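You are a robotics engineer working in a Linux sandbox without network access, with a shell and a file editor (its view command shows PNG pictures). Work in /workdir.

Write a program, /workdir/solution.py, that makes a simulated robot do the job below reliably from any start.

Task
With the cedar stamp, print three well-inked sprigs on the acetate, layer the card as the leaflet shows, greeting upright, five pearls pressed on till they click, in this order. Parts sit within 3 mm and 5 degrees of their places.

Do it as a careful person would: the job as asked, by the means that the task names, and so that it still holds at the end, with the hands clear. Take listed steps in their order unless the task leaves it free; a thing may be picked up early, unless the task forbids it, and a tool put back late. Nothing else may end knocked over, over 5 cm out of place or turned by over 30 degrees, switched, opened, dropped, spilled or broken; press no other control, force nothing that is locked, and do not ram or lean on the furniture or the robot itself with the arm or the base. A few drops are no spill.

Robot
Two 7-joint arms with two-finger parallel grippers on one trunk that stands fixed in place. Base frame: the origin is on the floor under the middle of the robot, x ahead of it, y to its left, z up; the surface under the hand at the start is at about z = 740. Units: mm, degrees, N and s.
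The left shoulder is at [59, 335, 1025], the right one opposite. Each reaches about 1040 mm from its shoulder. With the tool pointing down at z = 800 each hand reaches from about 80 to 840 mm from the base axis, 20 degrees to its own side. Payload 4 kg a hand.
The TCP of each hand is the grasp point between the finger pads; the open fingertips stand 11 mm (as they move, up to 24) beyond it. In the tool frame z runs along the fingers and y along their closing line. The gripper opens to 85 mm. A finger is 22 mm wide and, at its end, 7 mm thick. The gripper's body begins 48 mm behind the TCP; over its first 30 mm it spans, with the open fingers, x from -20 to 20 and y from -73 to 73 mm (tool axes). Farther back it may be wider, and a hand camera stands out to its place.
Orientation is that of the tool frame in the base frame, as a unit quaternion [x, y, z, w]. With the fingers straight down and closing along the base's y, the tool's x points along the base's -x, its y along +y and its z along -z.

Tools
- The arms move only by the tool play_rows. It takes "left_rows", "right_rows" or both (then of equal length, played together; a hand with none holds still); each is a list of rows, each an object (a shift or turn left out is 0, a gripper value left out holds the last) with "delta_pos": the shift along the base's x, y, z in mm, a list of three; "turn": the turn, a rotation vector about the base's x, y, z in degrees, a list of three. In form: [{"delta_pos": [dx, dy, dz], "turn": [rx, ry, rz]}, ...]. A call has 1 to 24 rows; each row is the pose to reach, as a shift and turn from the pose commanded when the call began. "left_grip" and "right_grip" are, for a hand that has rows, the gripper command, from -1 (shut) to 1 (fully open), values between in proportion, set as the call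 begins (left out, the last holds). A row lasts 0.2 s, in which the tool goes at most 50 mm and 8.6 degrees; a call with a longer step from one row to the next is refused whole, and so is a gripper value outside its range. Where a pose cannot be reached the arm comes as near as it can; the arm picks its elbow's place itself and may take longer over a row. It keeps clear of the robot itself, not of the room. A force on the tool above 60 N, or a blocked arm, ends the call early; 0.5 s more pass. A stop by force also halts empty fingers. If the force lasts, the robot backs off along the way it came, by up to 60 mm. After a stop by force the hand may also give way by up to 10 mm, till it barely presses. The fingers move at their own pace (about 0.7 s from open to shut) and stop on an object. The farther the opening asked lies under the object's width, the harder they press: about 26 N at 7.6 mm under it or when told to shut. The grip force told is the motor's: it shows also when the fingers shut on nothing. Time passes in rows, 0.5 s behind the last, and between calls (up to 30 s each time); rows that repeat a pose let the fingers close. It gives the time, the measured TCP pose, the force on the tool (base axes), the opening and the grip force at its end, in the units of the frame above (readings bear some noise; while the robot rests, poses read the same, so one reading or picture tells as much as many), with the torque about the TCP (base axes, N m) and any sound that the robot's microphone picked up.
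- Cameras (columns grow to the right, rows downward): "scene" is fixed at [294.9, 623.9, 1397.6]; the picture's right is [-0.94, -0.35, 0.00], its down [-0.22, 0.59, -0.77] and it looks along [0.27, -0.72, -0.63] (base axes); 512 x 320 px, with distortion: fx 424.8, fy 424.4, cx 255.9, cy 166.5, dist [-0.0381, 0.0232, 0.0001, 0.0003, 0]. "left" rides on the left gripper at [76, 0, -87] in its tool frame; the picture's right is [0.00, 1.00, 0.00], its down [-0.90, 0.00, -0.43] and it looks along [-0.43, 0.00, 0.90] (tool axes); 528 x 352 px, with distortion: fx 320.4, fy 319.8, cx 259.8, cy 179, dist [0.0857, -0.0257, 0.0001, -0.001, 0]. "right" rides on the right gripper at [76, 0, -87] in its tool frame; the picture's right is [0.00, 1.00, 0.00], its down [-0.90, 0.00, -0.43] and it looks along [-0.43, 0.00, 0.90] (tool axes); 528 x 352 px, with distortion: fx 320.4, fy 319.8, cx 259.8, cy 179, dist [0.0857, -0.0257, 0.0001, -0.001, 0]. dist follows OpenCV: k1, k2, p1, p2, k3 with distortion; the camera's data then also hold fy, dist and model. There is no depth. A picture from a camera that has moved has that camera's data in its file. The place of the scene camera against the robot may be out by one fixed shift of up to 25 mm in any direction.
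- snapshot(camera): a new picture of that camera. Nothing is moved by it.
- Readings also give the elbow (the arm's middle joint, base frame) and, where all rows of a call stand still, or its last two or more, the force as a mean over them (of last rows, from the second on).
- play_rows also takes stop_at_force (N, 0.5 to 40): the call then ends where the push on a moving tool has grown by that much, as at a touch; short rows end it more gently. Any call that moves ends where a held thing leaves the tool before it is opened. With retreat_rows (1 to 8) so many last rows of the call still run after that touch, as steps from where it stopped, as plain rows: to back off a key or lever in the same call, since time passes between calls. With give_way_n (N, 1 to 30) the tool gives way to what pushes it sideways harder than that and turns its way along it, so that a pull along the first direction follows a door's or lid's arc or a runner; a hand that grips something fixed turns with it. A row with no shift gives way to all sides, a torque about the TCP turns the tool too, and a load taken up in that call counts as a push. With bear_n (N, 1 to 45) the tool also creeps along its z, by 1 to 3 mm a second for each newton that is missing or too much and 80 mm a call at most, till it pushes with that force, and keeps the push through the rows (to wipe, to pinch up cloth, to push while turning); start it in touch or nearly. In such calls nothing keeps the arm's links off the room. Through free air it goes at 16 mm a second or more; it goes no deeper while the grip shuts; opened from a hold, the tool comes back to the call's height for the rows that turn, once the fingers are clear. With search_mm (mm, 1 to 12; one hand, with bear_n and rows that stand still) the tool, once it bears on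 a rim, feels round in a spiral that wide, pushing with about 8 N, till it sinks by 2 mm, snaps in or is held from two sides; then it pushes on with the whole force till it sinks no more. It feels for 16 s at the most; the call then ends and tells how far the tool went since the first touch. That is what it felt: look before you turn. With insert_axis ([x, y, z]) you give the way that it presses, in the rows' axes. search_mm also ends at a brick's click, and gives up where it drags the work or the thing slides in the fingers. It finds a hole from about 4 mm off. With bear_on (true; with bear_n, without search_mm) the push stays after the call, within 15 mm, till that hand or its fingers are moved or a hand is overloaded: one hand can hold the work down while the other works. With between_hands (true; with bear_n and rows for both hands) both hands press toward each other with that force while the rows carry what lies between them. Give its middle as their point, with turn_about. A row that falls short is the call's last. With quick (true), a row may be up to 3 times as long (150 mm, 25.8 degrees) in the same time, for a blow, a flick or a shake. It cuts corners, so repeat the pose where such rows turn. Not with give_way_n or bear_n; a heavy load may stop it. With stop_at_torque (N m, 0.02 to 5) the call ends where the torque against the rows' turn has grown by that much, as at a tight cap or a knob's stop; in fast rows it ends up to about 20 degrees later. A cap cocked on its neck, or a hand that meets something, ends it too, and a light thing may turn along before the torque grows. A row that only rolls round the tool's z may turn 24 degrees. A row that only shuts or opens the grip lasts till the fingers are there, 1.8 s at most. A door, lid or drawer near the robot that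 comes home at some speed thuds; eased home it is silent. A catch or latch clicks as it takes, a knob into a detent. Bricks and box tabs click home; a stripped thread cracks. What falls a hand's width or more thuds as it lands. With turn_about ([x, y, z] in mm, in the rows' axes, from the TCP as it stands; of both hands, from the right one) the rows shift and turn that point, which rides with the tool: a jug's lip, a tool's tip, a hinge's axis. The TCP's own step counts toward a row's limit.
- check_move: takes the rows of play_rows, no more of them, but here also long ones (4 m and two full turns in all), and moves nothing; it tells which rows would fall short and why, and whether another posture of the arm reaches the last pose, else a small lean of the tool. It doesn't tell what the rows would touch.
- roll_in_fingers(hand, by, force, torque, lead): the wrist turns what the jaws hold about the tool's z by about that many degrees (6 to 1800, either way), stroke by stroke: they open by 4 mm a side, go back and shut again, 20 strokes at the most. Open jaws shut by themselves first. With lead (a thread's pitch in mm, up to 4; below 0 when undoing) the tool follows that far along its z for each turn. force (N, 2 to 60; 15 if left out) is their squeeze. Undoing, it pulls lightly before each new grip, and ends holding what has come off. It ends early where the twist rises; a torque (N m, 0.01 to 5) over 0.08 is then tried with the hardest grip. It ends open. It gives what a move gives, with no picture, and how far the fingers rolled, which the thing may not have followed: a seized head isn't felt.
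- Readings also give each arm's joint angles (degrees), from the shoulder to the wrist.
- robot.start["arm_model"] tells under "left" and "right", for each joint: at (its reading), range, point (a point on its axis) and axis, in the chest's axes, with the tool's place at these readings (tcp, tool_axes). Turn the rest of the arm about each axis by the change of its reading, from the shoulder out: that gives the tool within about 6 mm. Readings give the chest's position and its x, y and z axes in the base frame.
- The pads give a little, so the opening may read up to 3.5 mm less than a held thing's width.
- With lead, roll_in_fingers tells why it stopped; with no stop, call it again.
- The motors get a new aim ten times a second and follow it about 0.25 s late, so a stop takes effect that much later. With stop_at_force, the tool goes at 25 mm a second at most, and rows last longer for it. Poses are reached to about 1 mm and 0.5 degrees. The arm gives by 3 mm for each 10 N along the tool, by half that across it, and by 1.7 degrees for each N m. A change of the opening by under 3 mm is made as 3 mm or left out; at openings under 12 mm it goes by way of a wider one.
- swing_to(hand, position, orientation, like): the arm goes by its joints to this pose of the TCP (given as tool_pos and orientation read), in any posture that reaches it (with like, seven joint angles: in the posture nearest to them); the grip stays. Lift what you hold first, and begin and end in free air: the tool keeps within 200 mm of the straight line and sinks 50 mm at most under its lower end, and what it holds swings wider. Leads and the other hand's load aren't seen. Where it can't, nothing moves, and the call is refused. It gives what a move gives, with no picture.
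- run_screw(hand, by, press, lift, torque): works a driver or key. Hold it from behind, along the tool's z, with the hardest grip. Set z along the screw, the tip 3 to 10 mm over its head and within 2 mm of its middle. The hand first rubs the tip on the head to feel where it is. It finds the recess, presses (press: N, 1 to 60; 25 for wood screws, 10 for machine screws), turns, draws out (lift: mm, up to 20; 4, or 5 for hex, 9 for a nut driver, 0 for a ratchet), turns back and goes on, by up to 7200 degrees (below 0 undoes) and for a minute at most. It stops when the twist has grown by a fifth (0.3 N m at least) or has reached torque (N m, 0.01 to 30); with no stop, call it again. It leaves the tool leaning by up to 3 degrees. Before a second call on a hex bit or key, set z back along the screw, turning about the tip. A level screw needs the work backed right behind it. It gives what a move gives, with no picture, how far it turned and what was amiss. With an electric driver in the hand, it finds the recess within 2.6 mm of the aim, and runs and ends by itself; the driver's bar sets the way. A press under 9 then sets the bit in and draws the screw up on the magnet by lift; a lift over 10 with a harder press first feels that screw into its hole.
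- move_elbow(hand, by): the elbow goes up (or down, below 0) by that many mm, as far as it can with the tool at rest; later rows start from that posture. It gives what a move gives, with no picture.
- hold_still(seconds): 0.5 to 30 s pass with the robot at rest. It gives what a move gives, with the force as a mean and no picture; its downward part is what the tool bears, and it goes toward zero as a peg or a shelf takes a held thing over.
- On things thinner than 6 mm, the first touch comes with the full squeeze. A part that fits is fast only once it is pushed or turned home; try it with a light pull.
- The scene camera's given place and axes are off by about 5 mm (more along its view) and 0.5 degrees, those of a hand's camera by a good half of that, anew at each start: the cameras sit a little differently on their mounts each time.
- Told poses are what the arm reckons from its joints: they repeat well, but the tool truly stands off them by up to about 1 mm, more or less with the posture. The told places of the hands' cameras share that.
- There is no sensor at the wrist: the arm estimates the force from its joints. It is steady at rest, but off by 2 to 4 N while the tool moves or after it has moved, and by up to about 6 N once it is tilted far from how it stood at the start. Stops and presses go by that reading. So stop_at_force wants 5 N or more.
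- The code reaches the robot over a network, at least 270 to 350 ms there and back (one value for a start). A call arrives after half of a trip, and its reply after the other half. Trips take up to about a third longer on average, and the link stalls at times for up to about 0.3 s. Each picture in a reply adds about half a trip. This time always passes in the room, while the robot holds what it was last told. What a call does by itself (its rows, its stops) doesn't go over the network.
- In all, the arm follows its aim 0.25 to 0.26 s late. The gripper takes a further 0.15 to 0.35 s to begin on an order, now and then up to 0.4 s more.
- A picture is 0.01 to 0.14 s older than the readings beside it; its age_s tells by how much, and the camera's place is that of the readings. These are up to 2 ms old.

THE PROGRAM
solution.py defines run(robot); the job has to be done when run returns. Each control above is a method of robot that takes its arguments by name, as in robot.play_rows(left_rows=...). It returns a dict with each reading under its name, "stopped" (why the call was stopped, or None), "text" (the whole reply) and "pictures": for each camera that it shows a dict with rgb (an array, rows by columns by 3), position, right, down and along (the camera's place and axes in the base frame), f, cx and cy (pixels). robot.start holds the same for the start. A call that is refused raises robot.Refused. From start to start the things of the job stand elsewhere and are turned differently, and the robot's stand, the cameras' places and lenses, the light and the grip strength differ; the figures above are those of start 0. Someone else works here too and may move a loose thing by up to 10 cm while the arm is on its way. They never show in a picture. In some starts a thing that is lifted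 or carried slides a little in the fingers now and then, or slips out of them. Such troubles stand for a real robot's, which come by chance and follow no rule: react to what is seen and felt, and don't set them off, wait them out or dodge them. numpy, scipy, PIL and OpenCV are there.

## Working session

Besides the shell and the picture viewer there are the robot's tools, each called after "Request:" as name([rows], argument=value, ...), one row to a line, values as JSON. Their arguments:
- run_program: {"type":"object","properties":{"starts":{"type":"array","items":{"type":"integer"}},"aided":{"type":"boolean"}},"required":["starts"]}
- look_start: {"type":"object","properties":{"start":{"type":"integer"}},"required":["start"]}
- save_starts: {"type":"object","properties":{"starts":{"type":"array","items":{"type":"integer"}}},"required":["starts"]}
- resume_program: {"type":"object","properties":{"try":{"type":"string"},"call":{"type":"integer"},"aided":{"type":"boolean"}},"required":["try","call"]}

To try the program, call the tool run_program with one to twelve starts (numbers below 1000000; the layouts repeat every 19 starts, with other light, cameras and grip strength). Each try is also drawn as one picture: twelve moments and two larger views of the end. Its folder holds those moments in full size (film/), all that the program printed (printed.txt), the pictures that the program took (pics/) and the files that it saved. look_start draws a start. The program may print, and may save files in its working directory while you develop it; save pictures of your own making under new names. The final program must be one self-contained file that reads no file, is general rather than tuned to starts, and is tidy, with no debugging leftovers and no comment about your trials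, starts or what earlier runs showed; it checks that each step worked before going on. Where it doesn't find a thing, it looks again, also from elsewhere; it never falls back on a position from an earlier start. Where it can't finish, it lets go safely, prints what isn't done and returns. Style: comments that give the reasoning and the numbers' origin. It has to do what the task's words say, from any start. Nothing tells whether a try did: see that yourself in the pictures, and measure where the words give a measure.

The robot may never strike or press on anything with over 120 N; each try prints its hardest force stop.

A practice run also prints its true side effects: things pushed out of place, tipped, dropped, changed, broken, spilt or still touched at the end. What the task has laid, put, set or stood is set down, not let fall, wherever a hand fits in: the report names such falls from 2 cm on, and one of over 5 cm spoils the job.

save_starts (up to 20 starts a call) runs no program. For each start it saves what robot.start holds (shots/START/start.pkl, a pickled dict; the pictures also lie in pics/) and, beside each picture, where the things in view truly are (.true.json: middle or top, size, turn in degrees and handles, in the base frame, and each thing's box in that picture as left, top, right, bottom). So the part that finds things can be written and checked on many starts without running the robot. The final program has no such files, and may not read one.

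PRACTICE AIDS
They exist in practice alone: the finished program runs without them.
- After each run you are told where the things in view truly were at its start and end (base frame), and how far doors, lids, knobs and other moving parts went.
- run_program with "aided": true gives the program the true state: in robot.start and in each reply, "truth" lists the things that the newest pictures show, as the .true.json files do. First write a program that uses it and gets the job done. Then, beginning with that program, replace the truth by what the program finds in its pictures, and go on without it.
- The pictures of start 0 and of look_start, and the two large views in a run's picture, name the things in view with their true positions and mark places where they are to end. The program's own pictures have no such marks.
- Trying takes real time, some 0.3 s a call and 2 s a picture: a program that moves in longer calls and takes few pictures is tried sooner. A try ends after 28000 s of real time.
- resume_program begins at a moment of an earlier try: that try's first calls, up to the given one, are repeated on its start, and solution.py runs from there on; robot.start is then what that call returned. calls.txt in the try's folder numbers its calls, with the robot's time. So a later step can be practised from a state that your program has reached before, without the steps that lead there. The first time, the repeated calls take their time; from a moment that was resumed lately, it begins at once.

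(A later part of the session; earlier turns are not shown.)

```bash
cd /workdir && ls && wc -l src/*.py dev/*.py && cat src/a.py src/b.py
```

```text
build.sh
dev
pics
runs
shots
solution.py
src
start0
summ.py
  118 src/a.py
  104 src/b.py
  408 src/c.py
  139 src/d.py
  498 src/e.py
   24 dev/col.py
   64 dev/hook.py
   14 dev/leaf.py
   50 dev/lib0.py
   16 dev/m1.py
   20 dev/m2.py
    9 dev/m3.py
   14 dev/mont.py
   31 dev/t0.py
    7 dev/t1.py
   30 dev/t2.py
    9 dev/t3.py
   16 dev/t4.py
   19 dev/t5.py
   25 dev/t6.py
   25 dev/t7.py
   20 dev/t8.py
   17 dev/t9.py
   27 dev/v0.py
    7 dev/z1.py
   10 dev/z2.py
 1721 total
"""Window card: stamp three sprigs, stack the layers on the pegs, press five pearls on.

Everything is found with the hand cameras. A colour template gives a thing's rough
place, and its known outline, fitted to the picture's edges, gives its pose. The holes
leave under 1 mm of play round the pegs, so a held layer and the card are measured in
one picture, where most errors of camera and arm cancel.

Units are mm, degrees and N. A pose is a 4 x 4 matrix in the base frame. A thing's own
frame has its origin in the middle of its top face, x towards the card's upper edge,
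y to the card's left and z up. A hand's frame is the tool's, turned so that z points up
as well: the fingers close along y, and the camera looks towards +x.
"""
import functools
import itertools
from dataclasses import dataclass

import cv2
import numpy as np
from scipy.ndimage import gaussian_filter1d, median_filter
from scipy.spatial import cKDTree
from scipy.spatial.transform import Rotation

inv = np.linalg.inv
norm = np.linalg.norm


class Trouble(Exception):
    """A step could not be done; the text says why."""


class Dropped(Trouble):
    """What the hand held is gone."""


# ---------------------------------------------------------------- poses

def pose(x=0.0, y=0.0, z=0.0, yaw=0.0, pitch=0.0, roll=0.0):
    matrix = np.eye(4)
    matrix[:3, :3] = Rotation.from_euler("ZYX", [yaw, pitch, roll], degrees=True).as_matrix()
    matrix[:3, 3] = x, y, z
    return matrix


def from_vector(vector):
    """The pose for a shift and a rotation vector."""
    matrix = np.eye(4)
    matrix[:3, :3] = cv2.Rodrigues(np.radians(np.asarray(vector[3:6], float)))[0]
    matrix[:3, 3] = vector[:3]
    return matrix


def to_vector(matrix):
    return np.r_[matrix[:3, 3], Rotation.from_matrix(matrix[:3, :3]).as_rotvec(degrees=True)]


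def carry(frame, points):
    """Points given in a frame, in that frame's parent."""
    return np.asarray(points, float) @ frame[:3, :3].T + frame[:3, 3]


def shifted(frame, x=0.0, y=0.0, z=0.0):
    """A pose moved along the base's axes."""
    return pose(x, y, z) @ frame


def wrap(angle):
    return (angle + 180) % 360 - 180


def yaw_of(frame):
    return np.degrees(np.arctan2(frame[1, 0], frame[0, 0]))


def tilt_of(frame):
    return np.degrees(np.arccos(np.clip(frame[2, 2], -1, 1)))


def levelled(frame, z=None):
    return pose(frame[0, 3], frame[1, 3], frame[2, 3] if z is None else z, yaw_of(frame))


def gap(first, second):
    """How far two poses are apart: (mm, degrees)."""
    vector = to_vector(inv(first) @ second)
    return norm(vector[:3]), norm(vector[3:])


def grid(half_x, half_y, step, z=0.0):
    """Points of a plane, as rows along x and columns along y, centred on the origin."""
    xs, ys = (np.arange(-int(half / step), int(half / step) + 1) * step for half in (half_x, half_y))
    x, y = np.meshgrid(xs, ys, indexing="ij")
    return np.dstack([x, y, np.full(x.shape, z)])


def in_box(points, x, y, half_x, half_y):
    return (abs(points[..., 0] - x) <= half_x) & (abs(points[..., 1] - y) <= half_y)


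def least_squares(misfit, prior, start, noise, rounds=4):
    """Gauss-Newton. Misfits well beyond the noise lose their weight; priors never do.

    The errors along an outline are far from independent, so however many samples there
    are, they count as 30.
    """
    def both(x):
        return np.r_[misfit(x) / noise, prior(x)]

    x = np.array(start, float)
    count = len(misfit(x))
    for _ in range(rounds):
        errors = both(x)
        slopes = np.array([both(x + 0.02 * axis) - errors for axis in np.eye(len(x))]).T / 0.02
        weights = np.ones(len(errors))
        weights[:count] = min(1, 30 / max(count, 1)) / (1 + (errors[:count] / 2) ** 2) ** 2
        weighted = slopes.T * weights
        x -= np.linalg.solve(weighted @ slopes, weighted @ errors)
    return x


# ---------------------------------------------------------------- pictures

def tip_length(opening):
    """How far the fingertips stand beyond the TCP; they swing back as they open."""
    return np.interp(opening, [0, 20, 30, 42.5, 60, 85.3], [23.9, 24, 23.5, 22.2, 18.7, 10.8])


class Camera:
    """A hand camera: how it really sits on its hand, and how it sees the board's wood."""

    def __init__(self, data, hand):
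        self.on_hand = inv(hand) @ self.told_pose(data)
        self.error = np.zeros(6)
        self.wood = None
        self.notes = None  # the card's printed notes as this camera sees them

    @staticmethod
    def told_pose(data):
        frame = pose(*data["position"])
        axes = np.array([data["right"], data["down"], data["along"]]).T
        frame[:3, :3] = Rotation.from_matrix(axes).as_matrix()
        return frame

    def learn_wood(self, pictures):
        """The commonest warm colour is the board. Colours taken against it hold in any light."""
        logs = np.concatenate([picture.logs[picture.clear > 0] for picture in pictures])
        warm = logs[(logs[:, 0] > logs[:, 1]) & (logs[:, 1] > logs[:, 2] + 0.05) & (logs[:, 1] > 4)]
        if len(warm) < 1000:
            raise Trouble("the board is not in view")
        hues = -np.diff(warm, axis=1)
        counts, *bins = np.histogram2d(*hues.T, bins=40, range=[[0, 0.8], [0, 0.8]])
        peak = np.unravel_index(cv2.GaussianBlur(counts, (0, 0), 1.5).argmax(), counts.shape)
        near = norm(hues - [edges[k] + 0.01 for edges, k in zip(bins, peak)], axis=1) < 0.06
        self.wood = np.median(warm[near], axis=0)


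class Picture:
    """One picture, looked up by points in space. The hand's own fingers count as unseen."""

    def __init__(self, data, camera, tcp, opening):
        self.camera = camera
        # The camera's axes are told more finely than the tool's, but its place lies about
        # 1 mm off the arm's readings, and moves go by those.
        self.told = camera.told_pose(data)
        self.hand = self.told @ inv(camera.on_hand)
        self.hand[:3, 3] = tcp
        self.focal = np.array([data["f"], data.get("fy", data["f"])])
        self.centre = np.array([data["cx"], data["cy"]])
        self.lens = data.get("dist", np.zeros(5))
        self.rgb = cv2.GaussianBlur(data["rgb"].astype(np.float32), (0, 0), 0.6)
        self.logs = np.log(self.rgb + 4)
        self.clear = np.zeros(self.rgb.shape[:2], np.uint8)
        self.clear[2:-2, 2:-2] = 1
        self.hide_fingers(opening)

    @property
    def eye(self):
        return self.hand @ self.camera.on_hand @ from_vector(self.camera.error)

    def project(self, points, eye=None):
        eye = self.eye if eye is None else eye
        x, y, depth = np.moveaxis((np.asarray(points, float) - eye[:3, 3]) @ eye[:3, :3], -1, 0)
        x, y = x / np.maximum(depth, 1), y / np.maximum(depth, 1)
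        k1, k2, p1, p2, k3 = self.lens
        r = np.minimum(x * x + y * y, 2)  # the lens polynomial folds back outside the picture
        bulge = 1 + r * (k1 + r * (k2 + r * k3))
        return np.stack([x * bulge + 2 * p1 * x * y + p2 * (r + 2 * x * x),
                         y * bulge + 2 * p2 * x * y + p1 * (r + 2 * y * y)], -1) * self.focal + self.centre

    def hide(self, corners):
        """Counts all that lies behind a convex body as unseen."""
        cv2.fillConvexPoly(self.clear, cv2.convexHull(np.round(self.project(corners)).astype(np.int32)), 0)

    def hide_fingers(self, opening):
        inner, tip = opening / 2 - 0.5, tip_length(opening)
        # Cross-sections (half width, y from, y to, depth) of finger and link, with 1 mm to spare.
        finger = [(10, inner, inner + 9, tip + 1), (12, inner, inner + 9, tip - 3),
                  (9, inner, inner + 16, tip - 5), (12, inner, inner + 15, tip - 39)]
        link = [(13, inner + 3, inner + 24, tip - 41), (19, 8 + inner / 4, 52 + inner / 2, -52)]
        for side, sections in itertools.product((-1, 1), (finger, link)):
            self.hide(carry(self.hand, [(x, side * y, -depth) for half, *ys, depth in sections
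                                        for x in (-half, half) for y in ys]))

    def at_height(self, frame, z):
        """A pose slid along its line of sight to another height."""
        ray = frame[:3, 3] - self.eye[:3, 3]
        return shifted(frame, *(ray * (z - frame[2, 3]) / ray[2]))

    def at(self, image, pixels):
        """An image of this picture's size, read at any array of pixel positions."""
        rows = np.clip(pixels, -50, 5000).astype(np.float32).reshape(pixels.shape[0], -1, 2)
        values = cv2.remap(image, rows, None, cv2.INTER_LINEAR)
        return values.reshape(pixels.shape[:-1] + image.shape[2:])

    def colours(self, points):
        """(lightness, red over green, green over blue) as logarithms against the wood, and
        whether each point is in view."""
        return self.colours_at(self.project(points))

    def colours_at(self, pixels):
        logs = self.at(self.logs, pixels) - self.camera.wood
        return np.concatenate([logs.mean(-1, keepdims=True), -np.diff(logs)], -1), self.at(self.clear, pixels) > 0
```

```bash
cd /workdir && cat src/c.py
```

```text
# ---------------------------------------------------------------- the things

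# Sizes were measured in calibrated pictures, heights by touch.
BOARD_THICK, RAIL_HIGH, CARD_THICK = 6, 9, 5
PEGS = [(x, y) for x in (-56, 56) for y in (56, -56)]
PEG_RADIUS, HOLE_RADIUS = 3.0, 3.75
SHOULDER, PIN_TOP = 23, 31  # above the card: there a peg narrows to a pin, and the pin ends
PEARL_RADIUS, PEARL_HIGH = 8, 16
# The sprig's pairs of twigs: root on the stem, reach to the side, rise towards the tip.
SPRIG_TWIGS = [(-10.4, 10.8, 7.2), (-5.8, 11.7, 9.2), (-0.9, 9.6, 9.8), (3.7, 6.5, 8.7), (7.4, 3.0, 7.2)]

# Colours as ranges of (lightness, red over green, green over blue) against the wood.
GOLD = (-2, 2), (-0.2, 0.4), (0.3, 3)
RED = (-2, 1), (0.28, 3), (-1, 0.3)
GREEN = (-1.4, 0.2), (-1.5, -0.3), (-0.06, 0.6)
WHITE = (-0.15, 2), (-0.22, 0.0), (-0.5, -0.07)
PAPER = (-0.5, 0.4), (-0.16, -0.035), (-0.01, 0.18)
DARK = (-4, -0.6), (-0.7, 0.1), (-0.6, 0.6)
UP = np.array([0.0, 0.0, 1.0])


def likeness(colours, ranges):
    """1 inside the ranges, 0 outside, with a soft border."""
    low, high = np.array(ranges).T
    return np.clip(0.5 + np.minimum(colours - low, high - colours) / [0.2, 0.05, 0.06], 0, 1).prod(-1)


# An outline is an array of samples, each (point, direction out of the material, tangent).

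def box_outline(half_x, half_y, outward=1):
    samples = []
    for normal, far, half in (((1, 0, 0), half_x, half_y), ((0, 1, 0), half_y, half_x),
                              ((-1, 0, 0), half_x, half_y), ((0, -1, 0), half_y, half_x)):
        normal, tangent = np.array(normal), np.cross(UP, normal)
        for along in np.linspace(2 - half, half - 2, int(min(half, 20 + half / 4))):
            samples.append((far * normal + along * tangent, outward * normal, tangent))
    return np.array(samples, float)


def arc_outline(centre, radius, first, second, span, count, outward=1):
    """A circle's arc in the plane of two unit vectors, up to span degrees each side of the first."""
    angles = np.radians(np.linspace(-span, span, count))[:, None]
    radial = np.cos(angles) * first + np.sin(angles) * second
    tangent = np.cos(angles) * second - np.sin(angles) * first
    return np.stack([centre + radius * radial, outward * radial, tangent], 1)


def post_outline(foot, radius, height, eye):
    """Both flanks and the foot of an upright cylinder, as an eye sees them."""
    toward = (eye - foot) * [1, 1, 0] + 1e-6
    toward /= norm(toward)
    side = np.cross(UP, toward)
    left, right = ([(foot + sign * radius * side + z * UP, sign * side, UP)
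                    for z in np.linspace(1, height - 1, 8)] for sign in (1, -1))
    arc = arc_outline(foot, radius, toward if eye[2] > foot[2] else -toward, side, 80, 14)
    return np.concatenate([right[::-1], arc, left])


@dataclass(frozen=True)
class Slab:
    """A flat thing with a rectangular top."""
    name: str
    half_x: float
    half_y: float
    thick: float
    colour: tuple
    period: int           # the turn after which it looks the same
    holes: tuple = ()
    window: float = 0     # half the width of a frame's opening
    marks: tuple = ()     # patches (x, y, half x, half y, colour channel, least step from the plain face)

    @property
    def rim_colour(self):
        return self.colour

    def face(self, points, margin=0.0):
        inside = in_box(points, 0, 0, self.half_x + margin, self.half_y + margin)
        return inside & ~in_box(points, 0, 0, self.window - margin, self.window - margin) if self.window else inside

    def outline(self, eye):
        pieces = [box_outline(self.half_x, self.half_y)]
        if self.window:
            pieces.append(box_outline(self.window, self.window, -1))
        pieces += [arc_outline((x, y, 0), HOLE_RADIUS, *np.eye(3)[:2], 171, 20, -1) for x, y in self.holes]
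        return np.concatenate(pieces)


class Card(Slab):
    """The card back. Its paper hardly differs from the wood, so its pegs are its outline."""

    rim_colour = GOLD

    def outline(self, eye):
        # Blur lifts a dark peg's foot: by parallax the paper lies 0.3 mm under it.
        return np.concatenate([post_outline(np.array([x, y, 0.3]), PEG_RADIUS, SHOULDER - 2, eye)
                               for x, y in PEGS])


class Pearl(Slab):
    """A cylinder under a half sphere. Its flanks mirror the board and look a little thin."""

    def face(self, points, margin=0.0):
        return norm(points[..., :2], axis=-1) <= PEARL_RADIUS + margin

    def outline(self, eye):
        middle = -PEARL_RADIUS * UP
        ray = (middle - eye) / norm(middle - eye)
        crown = UP - ray[2] * ray + 1e-6
        crown /= norm(crown)
        return np.concatenate([post_outline(-PEARL_HIGH * UP, PEARL_RADIUS - 0.2, PEARL_HIGH - PEARL_RADIUS, eye),
                               arc_outline(middle, PEARL_RADIUS, crown, np.cross(ray, crown), 85, 18)])


def holes_at(x):
    return (x, 56), (x, -56)


CARD = Card("card back", 67.5, 67.5, CARD_THICK, PAPER, 90)
GREEN_BAND = Slab("green band", 15, 67.5, 5, GREEN, 360, holes_at(3.5))
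RED_BAND = Slab("red band", 21, 67.5, 5, RED, 360, holes_at(-9.5))
WINDOW = Slab("acetate window", 67.5, 67.5, 9, WHITE, 90, tuple(PEGS), 47.25)
GOLD_FRAME = Slab("gold frame", 67.5, 67.5, 4, GOLD, 90, tuple(PEGS), 47.25)
HOLLY = Slab("holly band", 11.5, 67.5, 4, WHITE, 180, holes_at(0),
             marks=((0, 25, 3, 8, 1, -0.15), (0, -25, 3, 8, 1, -0.15)))  # two green leaves
GREETING = Slab("greeting band", 11.5, 67.5, 4, WHITE, 360, holes_at(0),
                marks=((-1, 47, 2, 1, 0, -0.2), (-2, 0, 4, 37, 1, 0.04)))  # dark tree on the left, red words
STAMP = Slab("stamp", 20, 18, 23.7, (), 360)
PAD = Slab("ink pad", 34, 48, 5, DARK, 180)  # the tin, which is its outline; the felt stands on that
PEARL = Pearl("pearl", PEARL_RADIUS, PEARL_RADIUS, PEARL_HIGH, RED, 1)


# ---------------------------------------------------------------- fitting

def crest(before, at, after):
    """Where a parabola through three samples peaks, from the middle one."""
    return np.clip((after - before) / (2 * (2 * at - before - after) + 1e-9), -0.5, 0.5)


def find_edges(picture, frame, shape, reach):
    """Where the picture has edges within reach mm of a shape's outline.

    Returns the outline's points, their edge pixels, the edges' normals, and how many
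    samples were in view. Of several edges, the one with the thing's own colour just
    inside it wins, which tells a top face's rim from its side's foot and its shadow.
    """
    outline = shape.outline(carry(inv(frame), picture.eye[:3, 3]))
    points, outward, tangent = carry(frame, outline[:, 0]), *np.moveaxis(outline[:, 1:] @ frame[:3, :3].T, 1, 0)
    pixels, inner = picture.project(points), picture.project(points - 2 * outward)
    normals = (picture.project(points + 0.1 * tangent) - pixels)[:, ::-1] * [1, -1]
    normals *= (np.sign((normals * (pixels - inner)).sum(1)) / (norm(normals, axis=1) + 1e-9))[:, None]
    width = max(2.0, reach * picture.focal[0] / norm(frame[:3, 3] - picture.eye[:3, 3]))
    steps = np.arange(-int(2 * width) - 6, int(2 * width) + 7) / 2
    tracks = pixels[:, None] + steps[:, None] * normals[:, None]
    clear = picture.at(picture.clear, tracks) > 0
    seen = clear[:, abs(steps) <= 2].all(1)
    if seen.sum() < 10:
        return outline[:0, 0], pixels[:0], normals[:0], 0
    tracks, clear, normals = tracks[seen], clear[seen], normals[seen]
    behind = np.roll(picture.colours_at(tracks)[0], 5, axis=1)
    if reach > 2 and shape.rim_colour:
        alike = likeness(behind, shape.rim_colour)
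    else:  # close to the truth, the thing's colour can be read on the spot
        own = median_filter(picture.colours_at(inner[seen])[0], (11, 1), mode="nearest")
        alike = np.exp(-0.5 * (((behind - own[:, None]) / [0.35, 0.15, 0.15]) ** 2).sum(2))
    rgb = picture.at(picture.rgb, tracks)
    slope = norm(gaussian_filter1d(rgb, 1.2, 1, order=1), axis=2) / (rgb.mean((1, 2))[:, None] + 30)
    peak = (slope >= np.roll(slope, 1, 1)) & (slope > np.roll(slope, -1, 1)) & (slope > 0.012)  # over the grain
    score = peak * clear * (abs(steps) <= width) * np.sqrt(slope) * np.exp(-0.5 * (steps / width) ** 2) * (0.03 + alike)
    rows, best = np.arange(len(score)), score.argmax(1).clip(1, len(steps) - 2)
    between = crest(*(slope[rows, best + k] for k in (-1, 0, 1))) / 2
    found = score[rows, best] > 0
    hits = tracks[rows, best] + between[:, None] * normals
    return outline[seen, 0][found], hits[found], normals[found], int(seen.sum())


def edge_misfit(picture, frame, edges, eye=None):
    points, hits, normals, _ = edges
    return ((picture.project(carry(frame, points), eye) - hits) * normals).sum(1)


@dataclass
class Fit:
    frame: np.ndarray
    match: float  # share of the features in view that lie where the pose says
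    seen: float   # share of the features that is in view


def fit_outline(pictures, shape, guess, spread, reaches=(5, 3, 1.5, 1)):
    """The pose near a guess at which a shape's outline lies on the pictures' edges.

    spread is how far the guess may be out, along and about its own axes.
    """
    x, errors, seen = np.zeros(6), [], 0
    for reach in reaches:
        edges = [find_edges(picture, guess @ from_vector(x), shape, reach) for picture in pictures]
        seen = sum(found[3] for found in edges)
        if not seen:
            return Fit(guess, 0.0, 0.0)

        def misfit(x):
            frame = guess @ from_vector(x)
            return np.concatenate([edge_misfit(p, frame, found) for p, found in zip(pictures, edges)])

        x = least_squares(misfit, lambda x: x / spread, x, 0.5 * reach)
        errors = misfit(x)
    return Fit(guess @ from_vector(x), (abs(errors) < 0.9).sum() / seen, seen / len(pictures) / len(shape.outline(UP)))


def calibrate(pictures, fits, height):
    """Finds a camera's mounting error from fits of the pegs seen from several sides.

    Returns the card's fit, with the match of the worst view. The card's height is given,
    as the views cannot tell it from the camera's.
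    """
    camera, card = pictures[0].camera, levelled(fits[0].frame, height)
    edges = [find_edges(picture, fit.frame, CARD, 1) for picture, fit in zip(pictures, fits)]
    spread = [4, 4, 4, 0.6, 0.6, 0.6, 9, 9, 9]  # twice the mounts' told scatter; the card is free

    def misfits(x):
        frame = card @ pose(x[6], x[7], 0, x[8])
        return [edge_misfit(p, frame, found, p.told @ from_vector(x[:6])) for p, found in zip(pictures, edges)]

    camera.on_hand[:3, 3] = np.mean([(inv(p.hand) @ p.told)[:3, 3] for p in pictures], 0)
    x = np.r_[camera.error, 0, 0, 0]
    for noise in (20, 3, 0.5):
        x = least_squares(lambda x: np.concatenate(misfits(x)), lambda x: x / spread, x, noise)
    camera.error = x[:6]
    match = min((abs(errors) < 1.5).sum() / max(found[3], 1) for errors, found in zip(misfits(x), edges))
    return Fit(card @ pose(x[6], x[7], 0, x[8]), match, 1.0)


# ---------------------------------------------------------------- searching

def sprig(points, width):
    """The sprig, tip towards +x, drawn with lines of that width: 1 on a line, 0 off it."""
    t = np.linspace(0, 1, 60)[:, None]
    lines = [np.hstack([31.5 * t - 16.2, 0 * t])]
    lines += [np.hstack([root + rise * t ** 1.5, reach * t]) for root, reach, rise in SPRIG_TWIGS]
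    folded = np.stack([points[..., 0], abs(points[..., 1])], -1)
    return np.exp(-0.5 * (cKDTree(np.vstack(lines)).query(folded)[0] / width) ** 2).astype(np.float32)


def detail(image, seen, fine, coarse):
    """What is left of an image between two blurs (pixels): lines without light and shade."""
    seen = seen.astype(np.float32)
    fine, coarse = (cv2.GaussianBlur(image * seen, (0, 0), s) / (cv2.GaussianBlur(seen, (0, 0), s) + 1e-3)
                    for s in (fine, coarse))
    return (fine - coarse) * seen


class Pattern:
    """A drawing on a thing's top. Small patches of it are found in a picture one by one,
    so that it may be partly hidden."""

    STEP = 0.35  # about a pixel of a close picture

    def __init__(self, points, image, patch):
        self.points, self.image, self.half = points, image, int(patch / 2 / self.STEP)
        inner = np.zeros(image.shape, np.uint8)
        inner[self.half:-self.half, self.half:-self.half] = 1
        corners = cv2.goodFeaturesToTrack(image, 150, 0.03, self.half * 0.7, mask=inner, blockSize=self.half)
        self.spots = [] if corners is None else corners[:, 0, ::-1].astype(int)

    @classmethod
    def learn(cls, pictures, frames, half_x, half_y, patch):
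        points = grid(half_x, half_y, cls.STEP)
        views = [cls.lines(picture, carry(frame, points)) for picture, frame in zip(pictures, frames)]
        return cls(points, np.mean([lines for lines, _ in views], 0), patch)

    @staticmethod
    def lines(picture, points):
        colours, seen = picture.colours(points)
        return detail(colours[..., 0], seen, 0.7, 6), seen

    def find_patches(self, picture, frame, reach):
        """The drawing's points, the pixels where they were found, and how many were in view."""
        slack = int(reach / self.STEP) + 1
        half_x, half_y = self.points[-1, -1, :2] + (slack + 0.5) * self.STEP
        view, seen = self.lines(picture, carry(frame, grid(half_x, half_y, self.STEP)))
        points, moves, count = [], [], 0
        for i, j in self.spots:
            top, left, size = i - self.half, j - self.half, 2 * self.half + 1
            area = np.s_[top:top + size + 2 * slack, left:left + size + 2 * slack]
            if seen[area].mean() < 0.9:
                continue
            count += 1
            scores = cv2.matchTemplate(view[area], self.image[top:top + size, left:left + size], cv2.TM_CCOEFF_NORMED)
            a, b = np.unravel_index(scores.argmax(), scores.shape)
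            if scores[a, b] > 0.55 and 0 < a < 2 * slack and 0 < b < 2 * slack:
                points.append(self.points[i, j])
                moves.append((a - slack + crest(*scores[a - 1:a + 2, b]), b - slack + crest(*scores[a, b - 1:b + 2]), 0))
        points, moves = np.reshape(points, (-1, 3)), np.reshape(moves, (-1, 3))
        return points, picture.project(carry(frame, points + moves * self.STEP)), count

    def fit(self, picture, guess, spread, reaches=(3, 1.2)):
        x = np.zeros(6)
        for reach in reaches:
            points, hits, count = self.find_patches(picture, guess @ from_vector(x), reach)
            if len(points) < 5:
                return Fit(guess, 0.0, 0.0)

            def misfit(x):
                return (picture.project(carry(guess @ from_vector(x), points)) - hits).ravel()

            for noise in (reach, 0.3):
                x = least_squares(misfit, lambda x: x / spread, x, noise)
        good = (norm(misfit(x).reshape(-1, 2), axis=1) < 1).sum()
        return Fit(guess @ from_vector(x), good / count, good / len(self.spots))


@functools.cache
def drawn_sprig():
    points = grid(18, 15, Pattern.STEP)
    return Pattern(points, detail(-sprig(points, 0.6), np.ones(points.shape[:2]), 0.7, 6), 11)


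@functools.cache
def templates(shape):
    """(grid step, [(yaw, template)]) for a shape at every turn that looks different."""
    if shape is STAMP:
        points = grid(22, 22, 1)
        drawings = [(yaw, -sprig(carry(pose(yaw=-yaw), points), 0.9)) for yaw in range(0, 360, 6)]
        return 1, [(yaw, detail(drawn, np.ones_like(drawn), 0.3, 2.5)) for yaw, drawn in drawings]
    step = 1 if shape is PEARL else 2
    radius = np.hypot(shape.half_x, shape.half_y) + 10
    turned = []
    for yaw in range(0, min(shape.period, 180), 3):
        points = carry(pose(yaw=-yaw), grid(radius, radius, step))
        face, ring = shape.face(points), shape.face(points, 9) & ~shape.face(points, 4)
        turned.append((yaw, (face / face.sum() - ring / ring.sum()).astype(np.float32)))
    return step, turned


def candidates(picture, shape, around, span, count):
    """Rough poses, best first, within span mm of a pose and at its height.

    A place scores where the shape's face has its colour and the ring round it has not.
    The stamp is as pale as the board, so it is told by the sprig drawn on its top.
    """
    step, turned = templates(shape)
    margin = len(turned[0][1]) // 2
    points = grid(span + margin * step, span + margin * step, step) + around[:3, 3]
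    colours, seen = picture.colours(points)
    if not seen.any():
        return []
    box = tuple(slice(max(ks.min() - margin, 0), ks.max() + margin + 1) for ks in np.nonzero(seen))
    points, colours, seen = points[box], colours[box], seen[box]
    if min(seen.shape) <= 2 * margin:
        return []
    if shape is STAMP:  # the noise keeps blank places from matching by chance
        evidence = detail(colours[..., 0], seen, 0.6, 2.5) + np.random.default_rng(0).normal(0, 0.01, seen.shape)
        method = cv2.TM_CCOEFF_NORMED
    else:
        evidence, method = np.where(seen, likeness(colours, shape.colour), 0.2), cv2.TM_CCORR
    scores = np.array([cv2.matchTemplate(evidence.astype(np.float32), t, method) for _, t in turned])
    best, yaws, found = scores.max(0), scores.argmax(0), []
    while len(found) < count and best.max() > 0.3:
        i, j = np.unravel_index(best.argmax(), best.shape)
        found.append((float(best[i, j]), pose(*points[i + margin, j + margin], turned[yaws[i, j]][0])))
        cv2.circle(best, (int(j), int(i)), int(max(min(shape.half_x, 25) + 6, shape.half_y / 2) / step), 0, -1)
    return found


def marks_shown(picture, shape, frame):
    """Whether a band bears its own decoration, the right way round."""
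    def patch(x, y, half_x, half_y):
        colours, seen = picture.colours(carry(frame @ pose(x, y), grid(half_x, half_y, 0.5)))
        return colours[seen] if seen.mean() > 0.5 else np.full((1, 3), np.nan)

    for x, y, half_x, half_y, channel, least in shape.marks:
        plain = np.median(np.vstack([patch(side, y, 0.5, half_y + 4) for side in (-9, 9)]), 0)
        if not (patch(x, y, half_x, half_y).mean(0) - plain)[channel] / least >= 1:
            return False
    return True


def refine(picture, shape, guess, seen=0.6):
    """The fit of a resting thing near a guess, or None if the picture does not bear it out."""
    if shape is STAMP:
        fit = drawn_sprig().fit(picture, guess, np.array([4, 4, 0.5, 0.2, 0.2, 6]), (2.2, 1.2))
        return fit if fit.seen > 0.45 else None
    if shape is PEARL:  # too small to show its height, and round
        fit = fit_outline([picture], shape, guess, np.array([5, 5, 0.3, 0.1, 0.1, 0.1]), (4, 2.5, 1.5, 1))
    elif shape is PAD:  # black on black: its edges do not show its height
        fit = fit_outline([picture], shape, guess, np.array([8, 8, 0.5, 0.3, 0.3, 5]), (5, 3, 2))
        fit.match *= 1.5
    else:
        fit = fit_outline([picture], shape, guess, np.array([8, 8, 6, 3, 3, 5]))
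    return fit if fit.match > 0.72 and fit.seen > seen and marks_shown(picture, shape, fit.frame) else None


def recognise(picture, shape, around, span, floor, seen=0.6):
    """Yields the fits of a shape within span mm of a pose, best first.

    floor(x, y) is the height of what lies under a place. Of the turns that look alike,
    a fit has the one nearest to the given pose's.
    """
    sunk = PEARL_RADIUS if shape is PEARL else 0  # a pearl's blob is that of its middle
    for _, guess in candidates(picture, shape, shifted(around, z=-sunk), span, 8):
        rest = floor(*guess[:2, 3]) + shape.thick + (RAIL_HIGH / 2 if shape.holes else 0)
        guess = shifted(picture.at_height(guess, rest - sunk), z=sunk)
        turns = (0, 180) if shape.period == 360 and shape.holes else (0,)
        fits = [fit for turn in turns if (fit := refine(picture, shape, guess @ pose(yaw=turn), seen))]
        if fits:
            fit = max(fits, key=lambda fit: fit.match)
            fit.frame = fit.frame @ pose(yaw=shape.period * round(wrap(yaw_of(around) - yaw_of(fit.frame)) / shape.period))
            yield fit
```

```bash
cd /workdir && cat src/d.py
```

```text
# ---------------------------------------------------------------- arms

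FLIP = pose(pitch=180)  # from a hand's frame to the tool's, and back
TOUCH = 6               # N; the force reading is off by up to 4 N while the arm moves
REACH = 722             # shoulder to wrist; upper arm and forearm make 735 mm
TWISTS = 15, 325        # the last joint's range of 350 degrees, less what the elbow's posture takes


class Arm:
    def __init__(self, robot, name):
        self.robot, self.name, self.side = robot, name, 1 if name == "left" else -1
        model = robot.start["arm_model"][name]
        self.shoulder = np.add(robot.start["chest position"], model["point"][1])
        self.hand_length = norm(np.subtract(model["tcp"], model["point"][5]))
        self.held = None   # the shape in the fingers
        self.hold = None   # its pose in the hand's frame
        self.heard = ""
        self.read(robot.start)
        self.camera = Camera(robot.start["pictures"][name], self.pose)

    def read(self, reply):
        tool = pose(*reply[self.name + "_tool_pos"])
        tool[:3, :3] = Rotation.from_quat(reply[self.name + "_orientation"]).as_matrix()
        self.pose = tool @ FLIP
        self.opening = reply[self.name + "_grip_width"]
        self.heard += str(reply.get("heard") or "")

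    def look(self):
        data = self.robot.snapshot(camera=self.name)["pictures"][self.name]
        return Picture(data, self.camera, self.pose[:3, 3], self.opening)

    def posture(self, frames):
        """For hand poses: how far the wrist is from the shoulder, its bearing from there,
        and how far the last joint is wound up."""
        wrist = frames[..., :3, 3] + self.hand_length * frames[..., :3, 2] - self.shoulder
        bearing = np.degrees(np.arctan2(wrist[..., 1], wrist[..., 0]))
        yaw = np.degrees(np.arctan2(frames[..., 1, 0], frames[..., 0, 0]))
        return norm(wrist, axis=-1), bearing, (self.side * (yaw - bearing) + 10) % 360 - 10

    def strain(self, frames):
        """A cost for hand poses: 0 well within the arm's range, infinite outside it."""
        reach, _, twist = self.posture(frames)
        slack = np.minimum(twist - TWISTS[0], TWISTS[1] - twist)
        cost = np.maximum(reach - 690, 0) / 20 + np.maximum(25 - slack, 0) / 25
        return np.where((reach <= REACH) & (slack >= 0), cost, np.inf)

    def angles(self, frame):
        """Yaw, pitch and roll, with the yaw counted so that the last joint never passes its stop."""
        _, bearing, twist = self.posture(frame)
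        return np.r_[bearing + self.side * twist, Rotation.from_matrix(frame[:3, :3]).as_euler("ZYX", degrees=True)[1:]]

    def play(self, frames, opening=None, guard=None):
        """Goes through poses, one a row. Returns whether it got to the last without a touch."""
        rows = [{"delta_pos": (frame[:3, 3] - self.pose[:3, 3]).tolist(),
                 "turn": to_vector(frame @ inv(self.pose))[3:].tolist()} for frame in frames]
        order = {self.name + "_rows": rows}
        if opening is not None:
            order[self.name + "_grip"] = float(np.clip(opening / 42.5 - 1, -1, 1))
        if guard:
            order["stop_at_force"] = guard
        return self.run(order)

    def run(self, order):
        reply = self.robot.play_rows(**order)
        self.read(reply)
        if self.held and self.opening < 8:  # the thinnest thing is 16 mm across
            name, self.held = self.held.name, None
            raise Dropped(f"the {name} slipped out of the fingers")
        return not reply["stopped"]

    def move(self, target, pace=35, opening=None, guard=None):
        """Goes straight to a pose, pace mm a row. Returns False if it met something."""
        while True:
            start = np.r_[self.pose[:3, 3], self.angles(self.pose)]
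            way = np.r_[target[:3, 3], self.angles(target)] - start
            count = int(np.ceil(max(norm(way[:3]) / pace, norm(way[3:]) / 7.5, 1)))
            rows = min(count, 22)  # keeps a call's turn under 180 degrees
            frames = [pose(*(start + way * k / count)) for k in range(1, rows + 1)]
            if not self.play(frames, opening, guard):
                return False
            if gap(self.pose, frames[-1])[0] > 12:
                raise Trouble(f"the {self.name} arm cannot get to {np.round(target[:3, 3])}")
            if rows == count:
                return True

    def travel(self, target, height, opening=None):
        """Up to a height of the TCP, across, and down."""
        over_here = shifted(self.pose, z=max(height - self.pose[2, 3], 0))
        over_there = shifted(target, z=max(height - target[2, 3], 0))
        stations = [over_here] * bool(height - self.pose[2, 3] > 2) + [over_there] + [target] * bool(height - target[2, 3] > 2)
        for station in stations:
            if not self.move(station, opening=opening if station is not over_here else None):
                raise Trouble(f"the {self.name} arm was stopped on its way")

    def rise(self, by, pace=15):
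        self.move(shifted(self.pose, z=by), pace)

    def lower(self, target, pace=1.0, guard=TOUCH):
        """A slow, guarded move. The stop comes 0.25 s late, so 1 mm a row adds about 4 N."""
        return self.move(target, pace, guard=guard)

    def settle(self, target, points=((0, 0, 0),), tolerance=0.25):
        """Corrects until points of the hand's frame are over their places at a target pose.

        The joints stick within 0.3 mm and 0.2 degrees; ordering the remaining error again
        and again works through that.
        """
        for _ in range(7):
            error = carry(target, points) - carry(self.pose, points)
            if norm(error[:, :2], axis=1).max() < tolerance and abs(error[:, 2]).max() < 0.8:
                return
            self.move(target, 15)

    def grip(self, opening):
        self.play([self.pose], opening)

    def let_go(self, clearance=9):
        self.held = None
        self.grip(self.opening + clearance)

    def bear(self, force, seconds):
        self.run({self.name + "_rows": [{}] * int(seconds / 0.2), "bear_n": force})

    def rest_pose(self):
        return pose(450, self.side * 410, 1000, self.side * 90)

    def unfold(self):
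        """Takes the elbow-up posture for which the ranges above hold."""
        target = shifted(self.rest_pose(), 30, -self.side * 80, 20) @ FLIP
        self.read(self.robot.swing_to(hand=self.name, position=target[:3, 3].tolist(), like=[0, 20, 0, 85, 0, 75, 90],
                                      orientation=Rotation.from_matrix(target[:3, :3]).as_quat().tolist()))

    def park(self):
        if self.side * self.pose[1, 3] < 300 or self.pose[2, 3] < 950:
            if self.pose[2, 3] < 840:
                self.move(shifted(self.pose, z=845 - self.pose[2, 3]))
            self.move(self.rest_pose(), 45)
```

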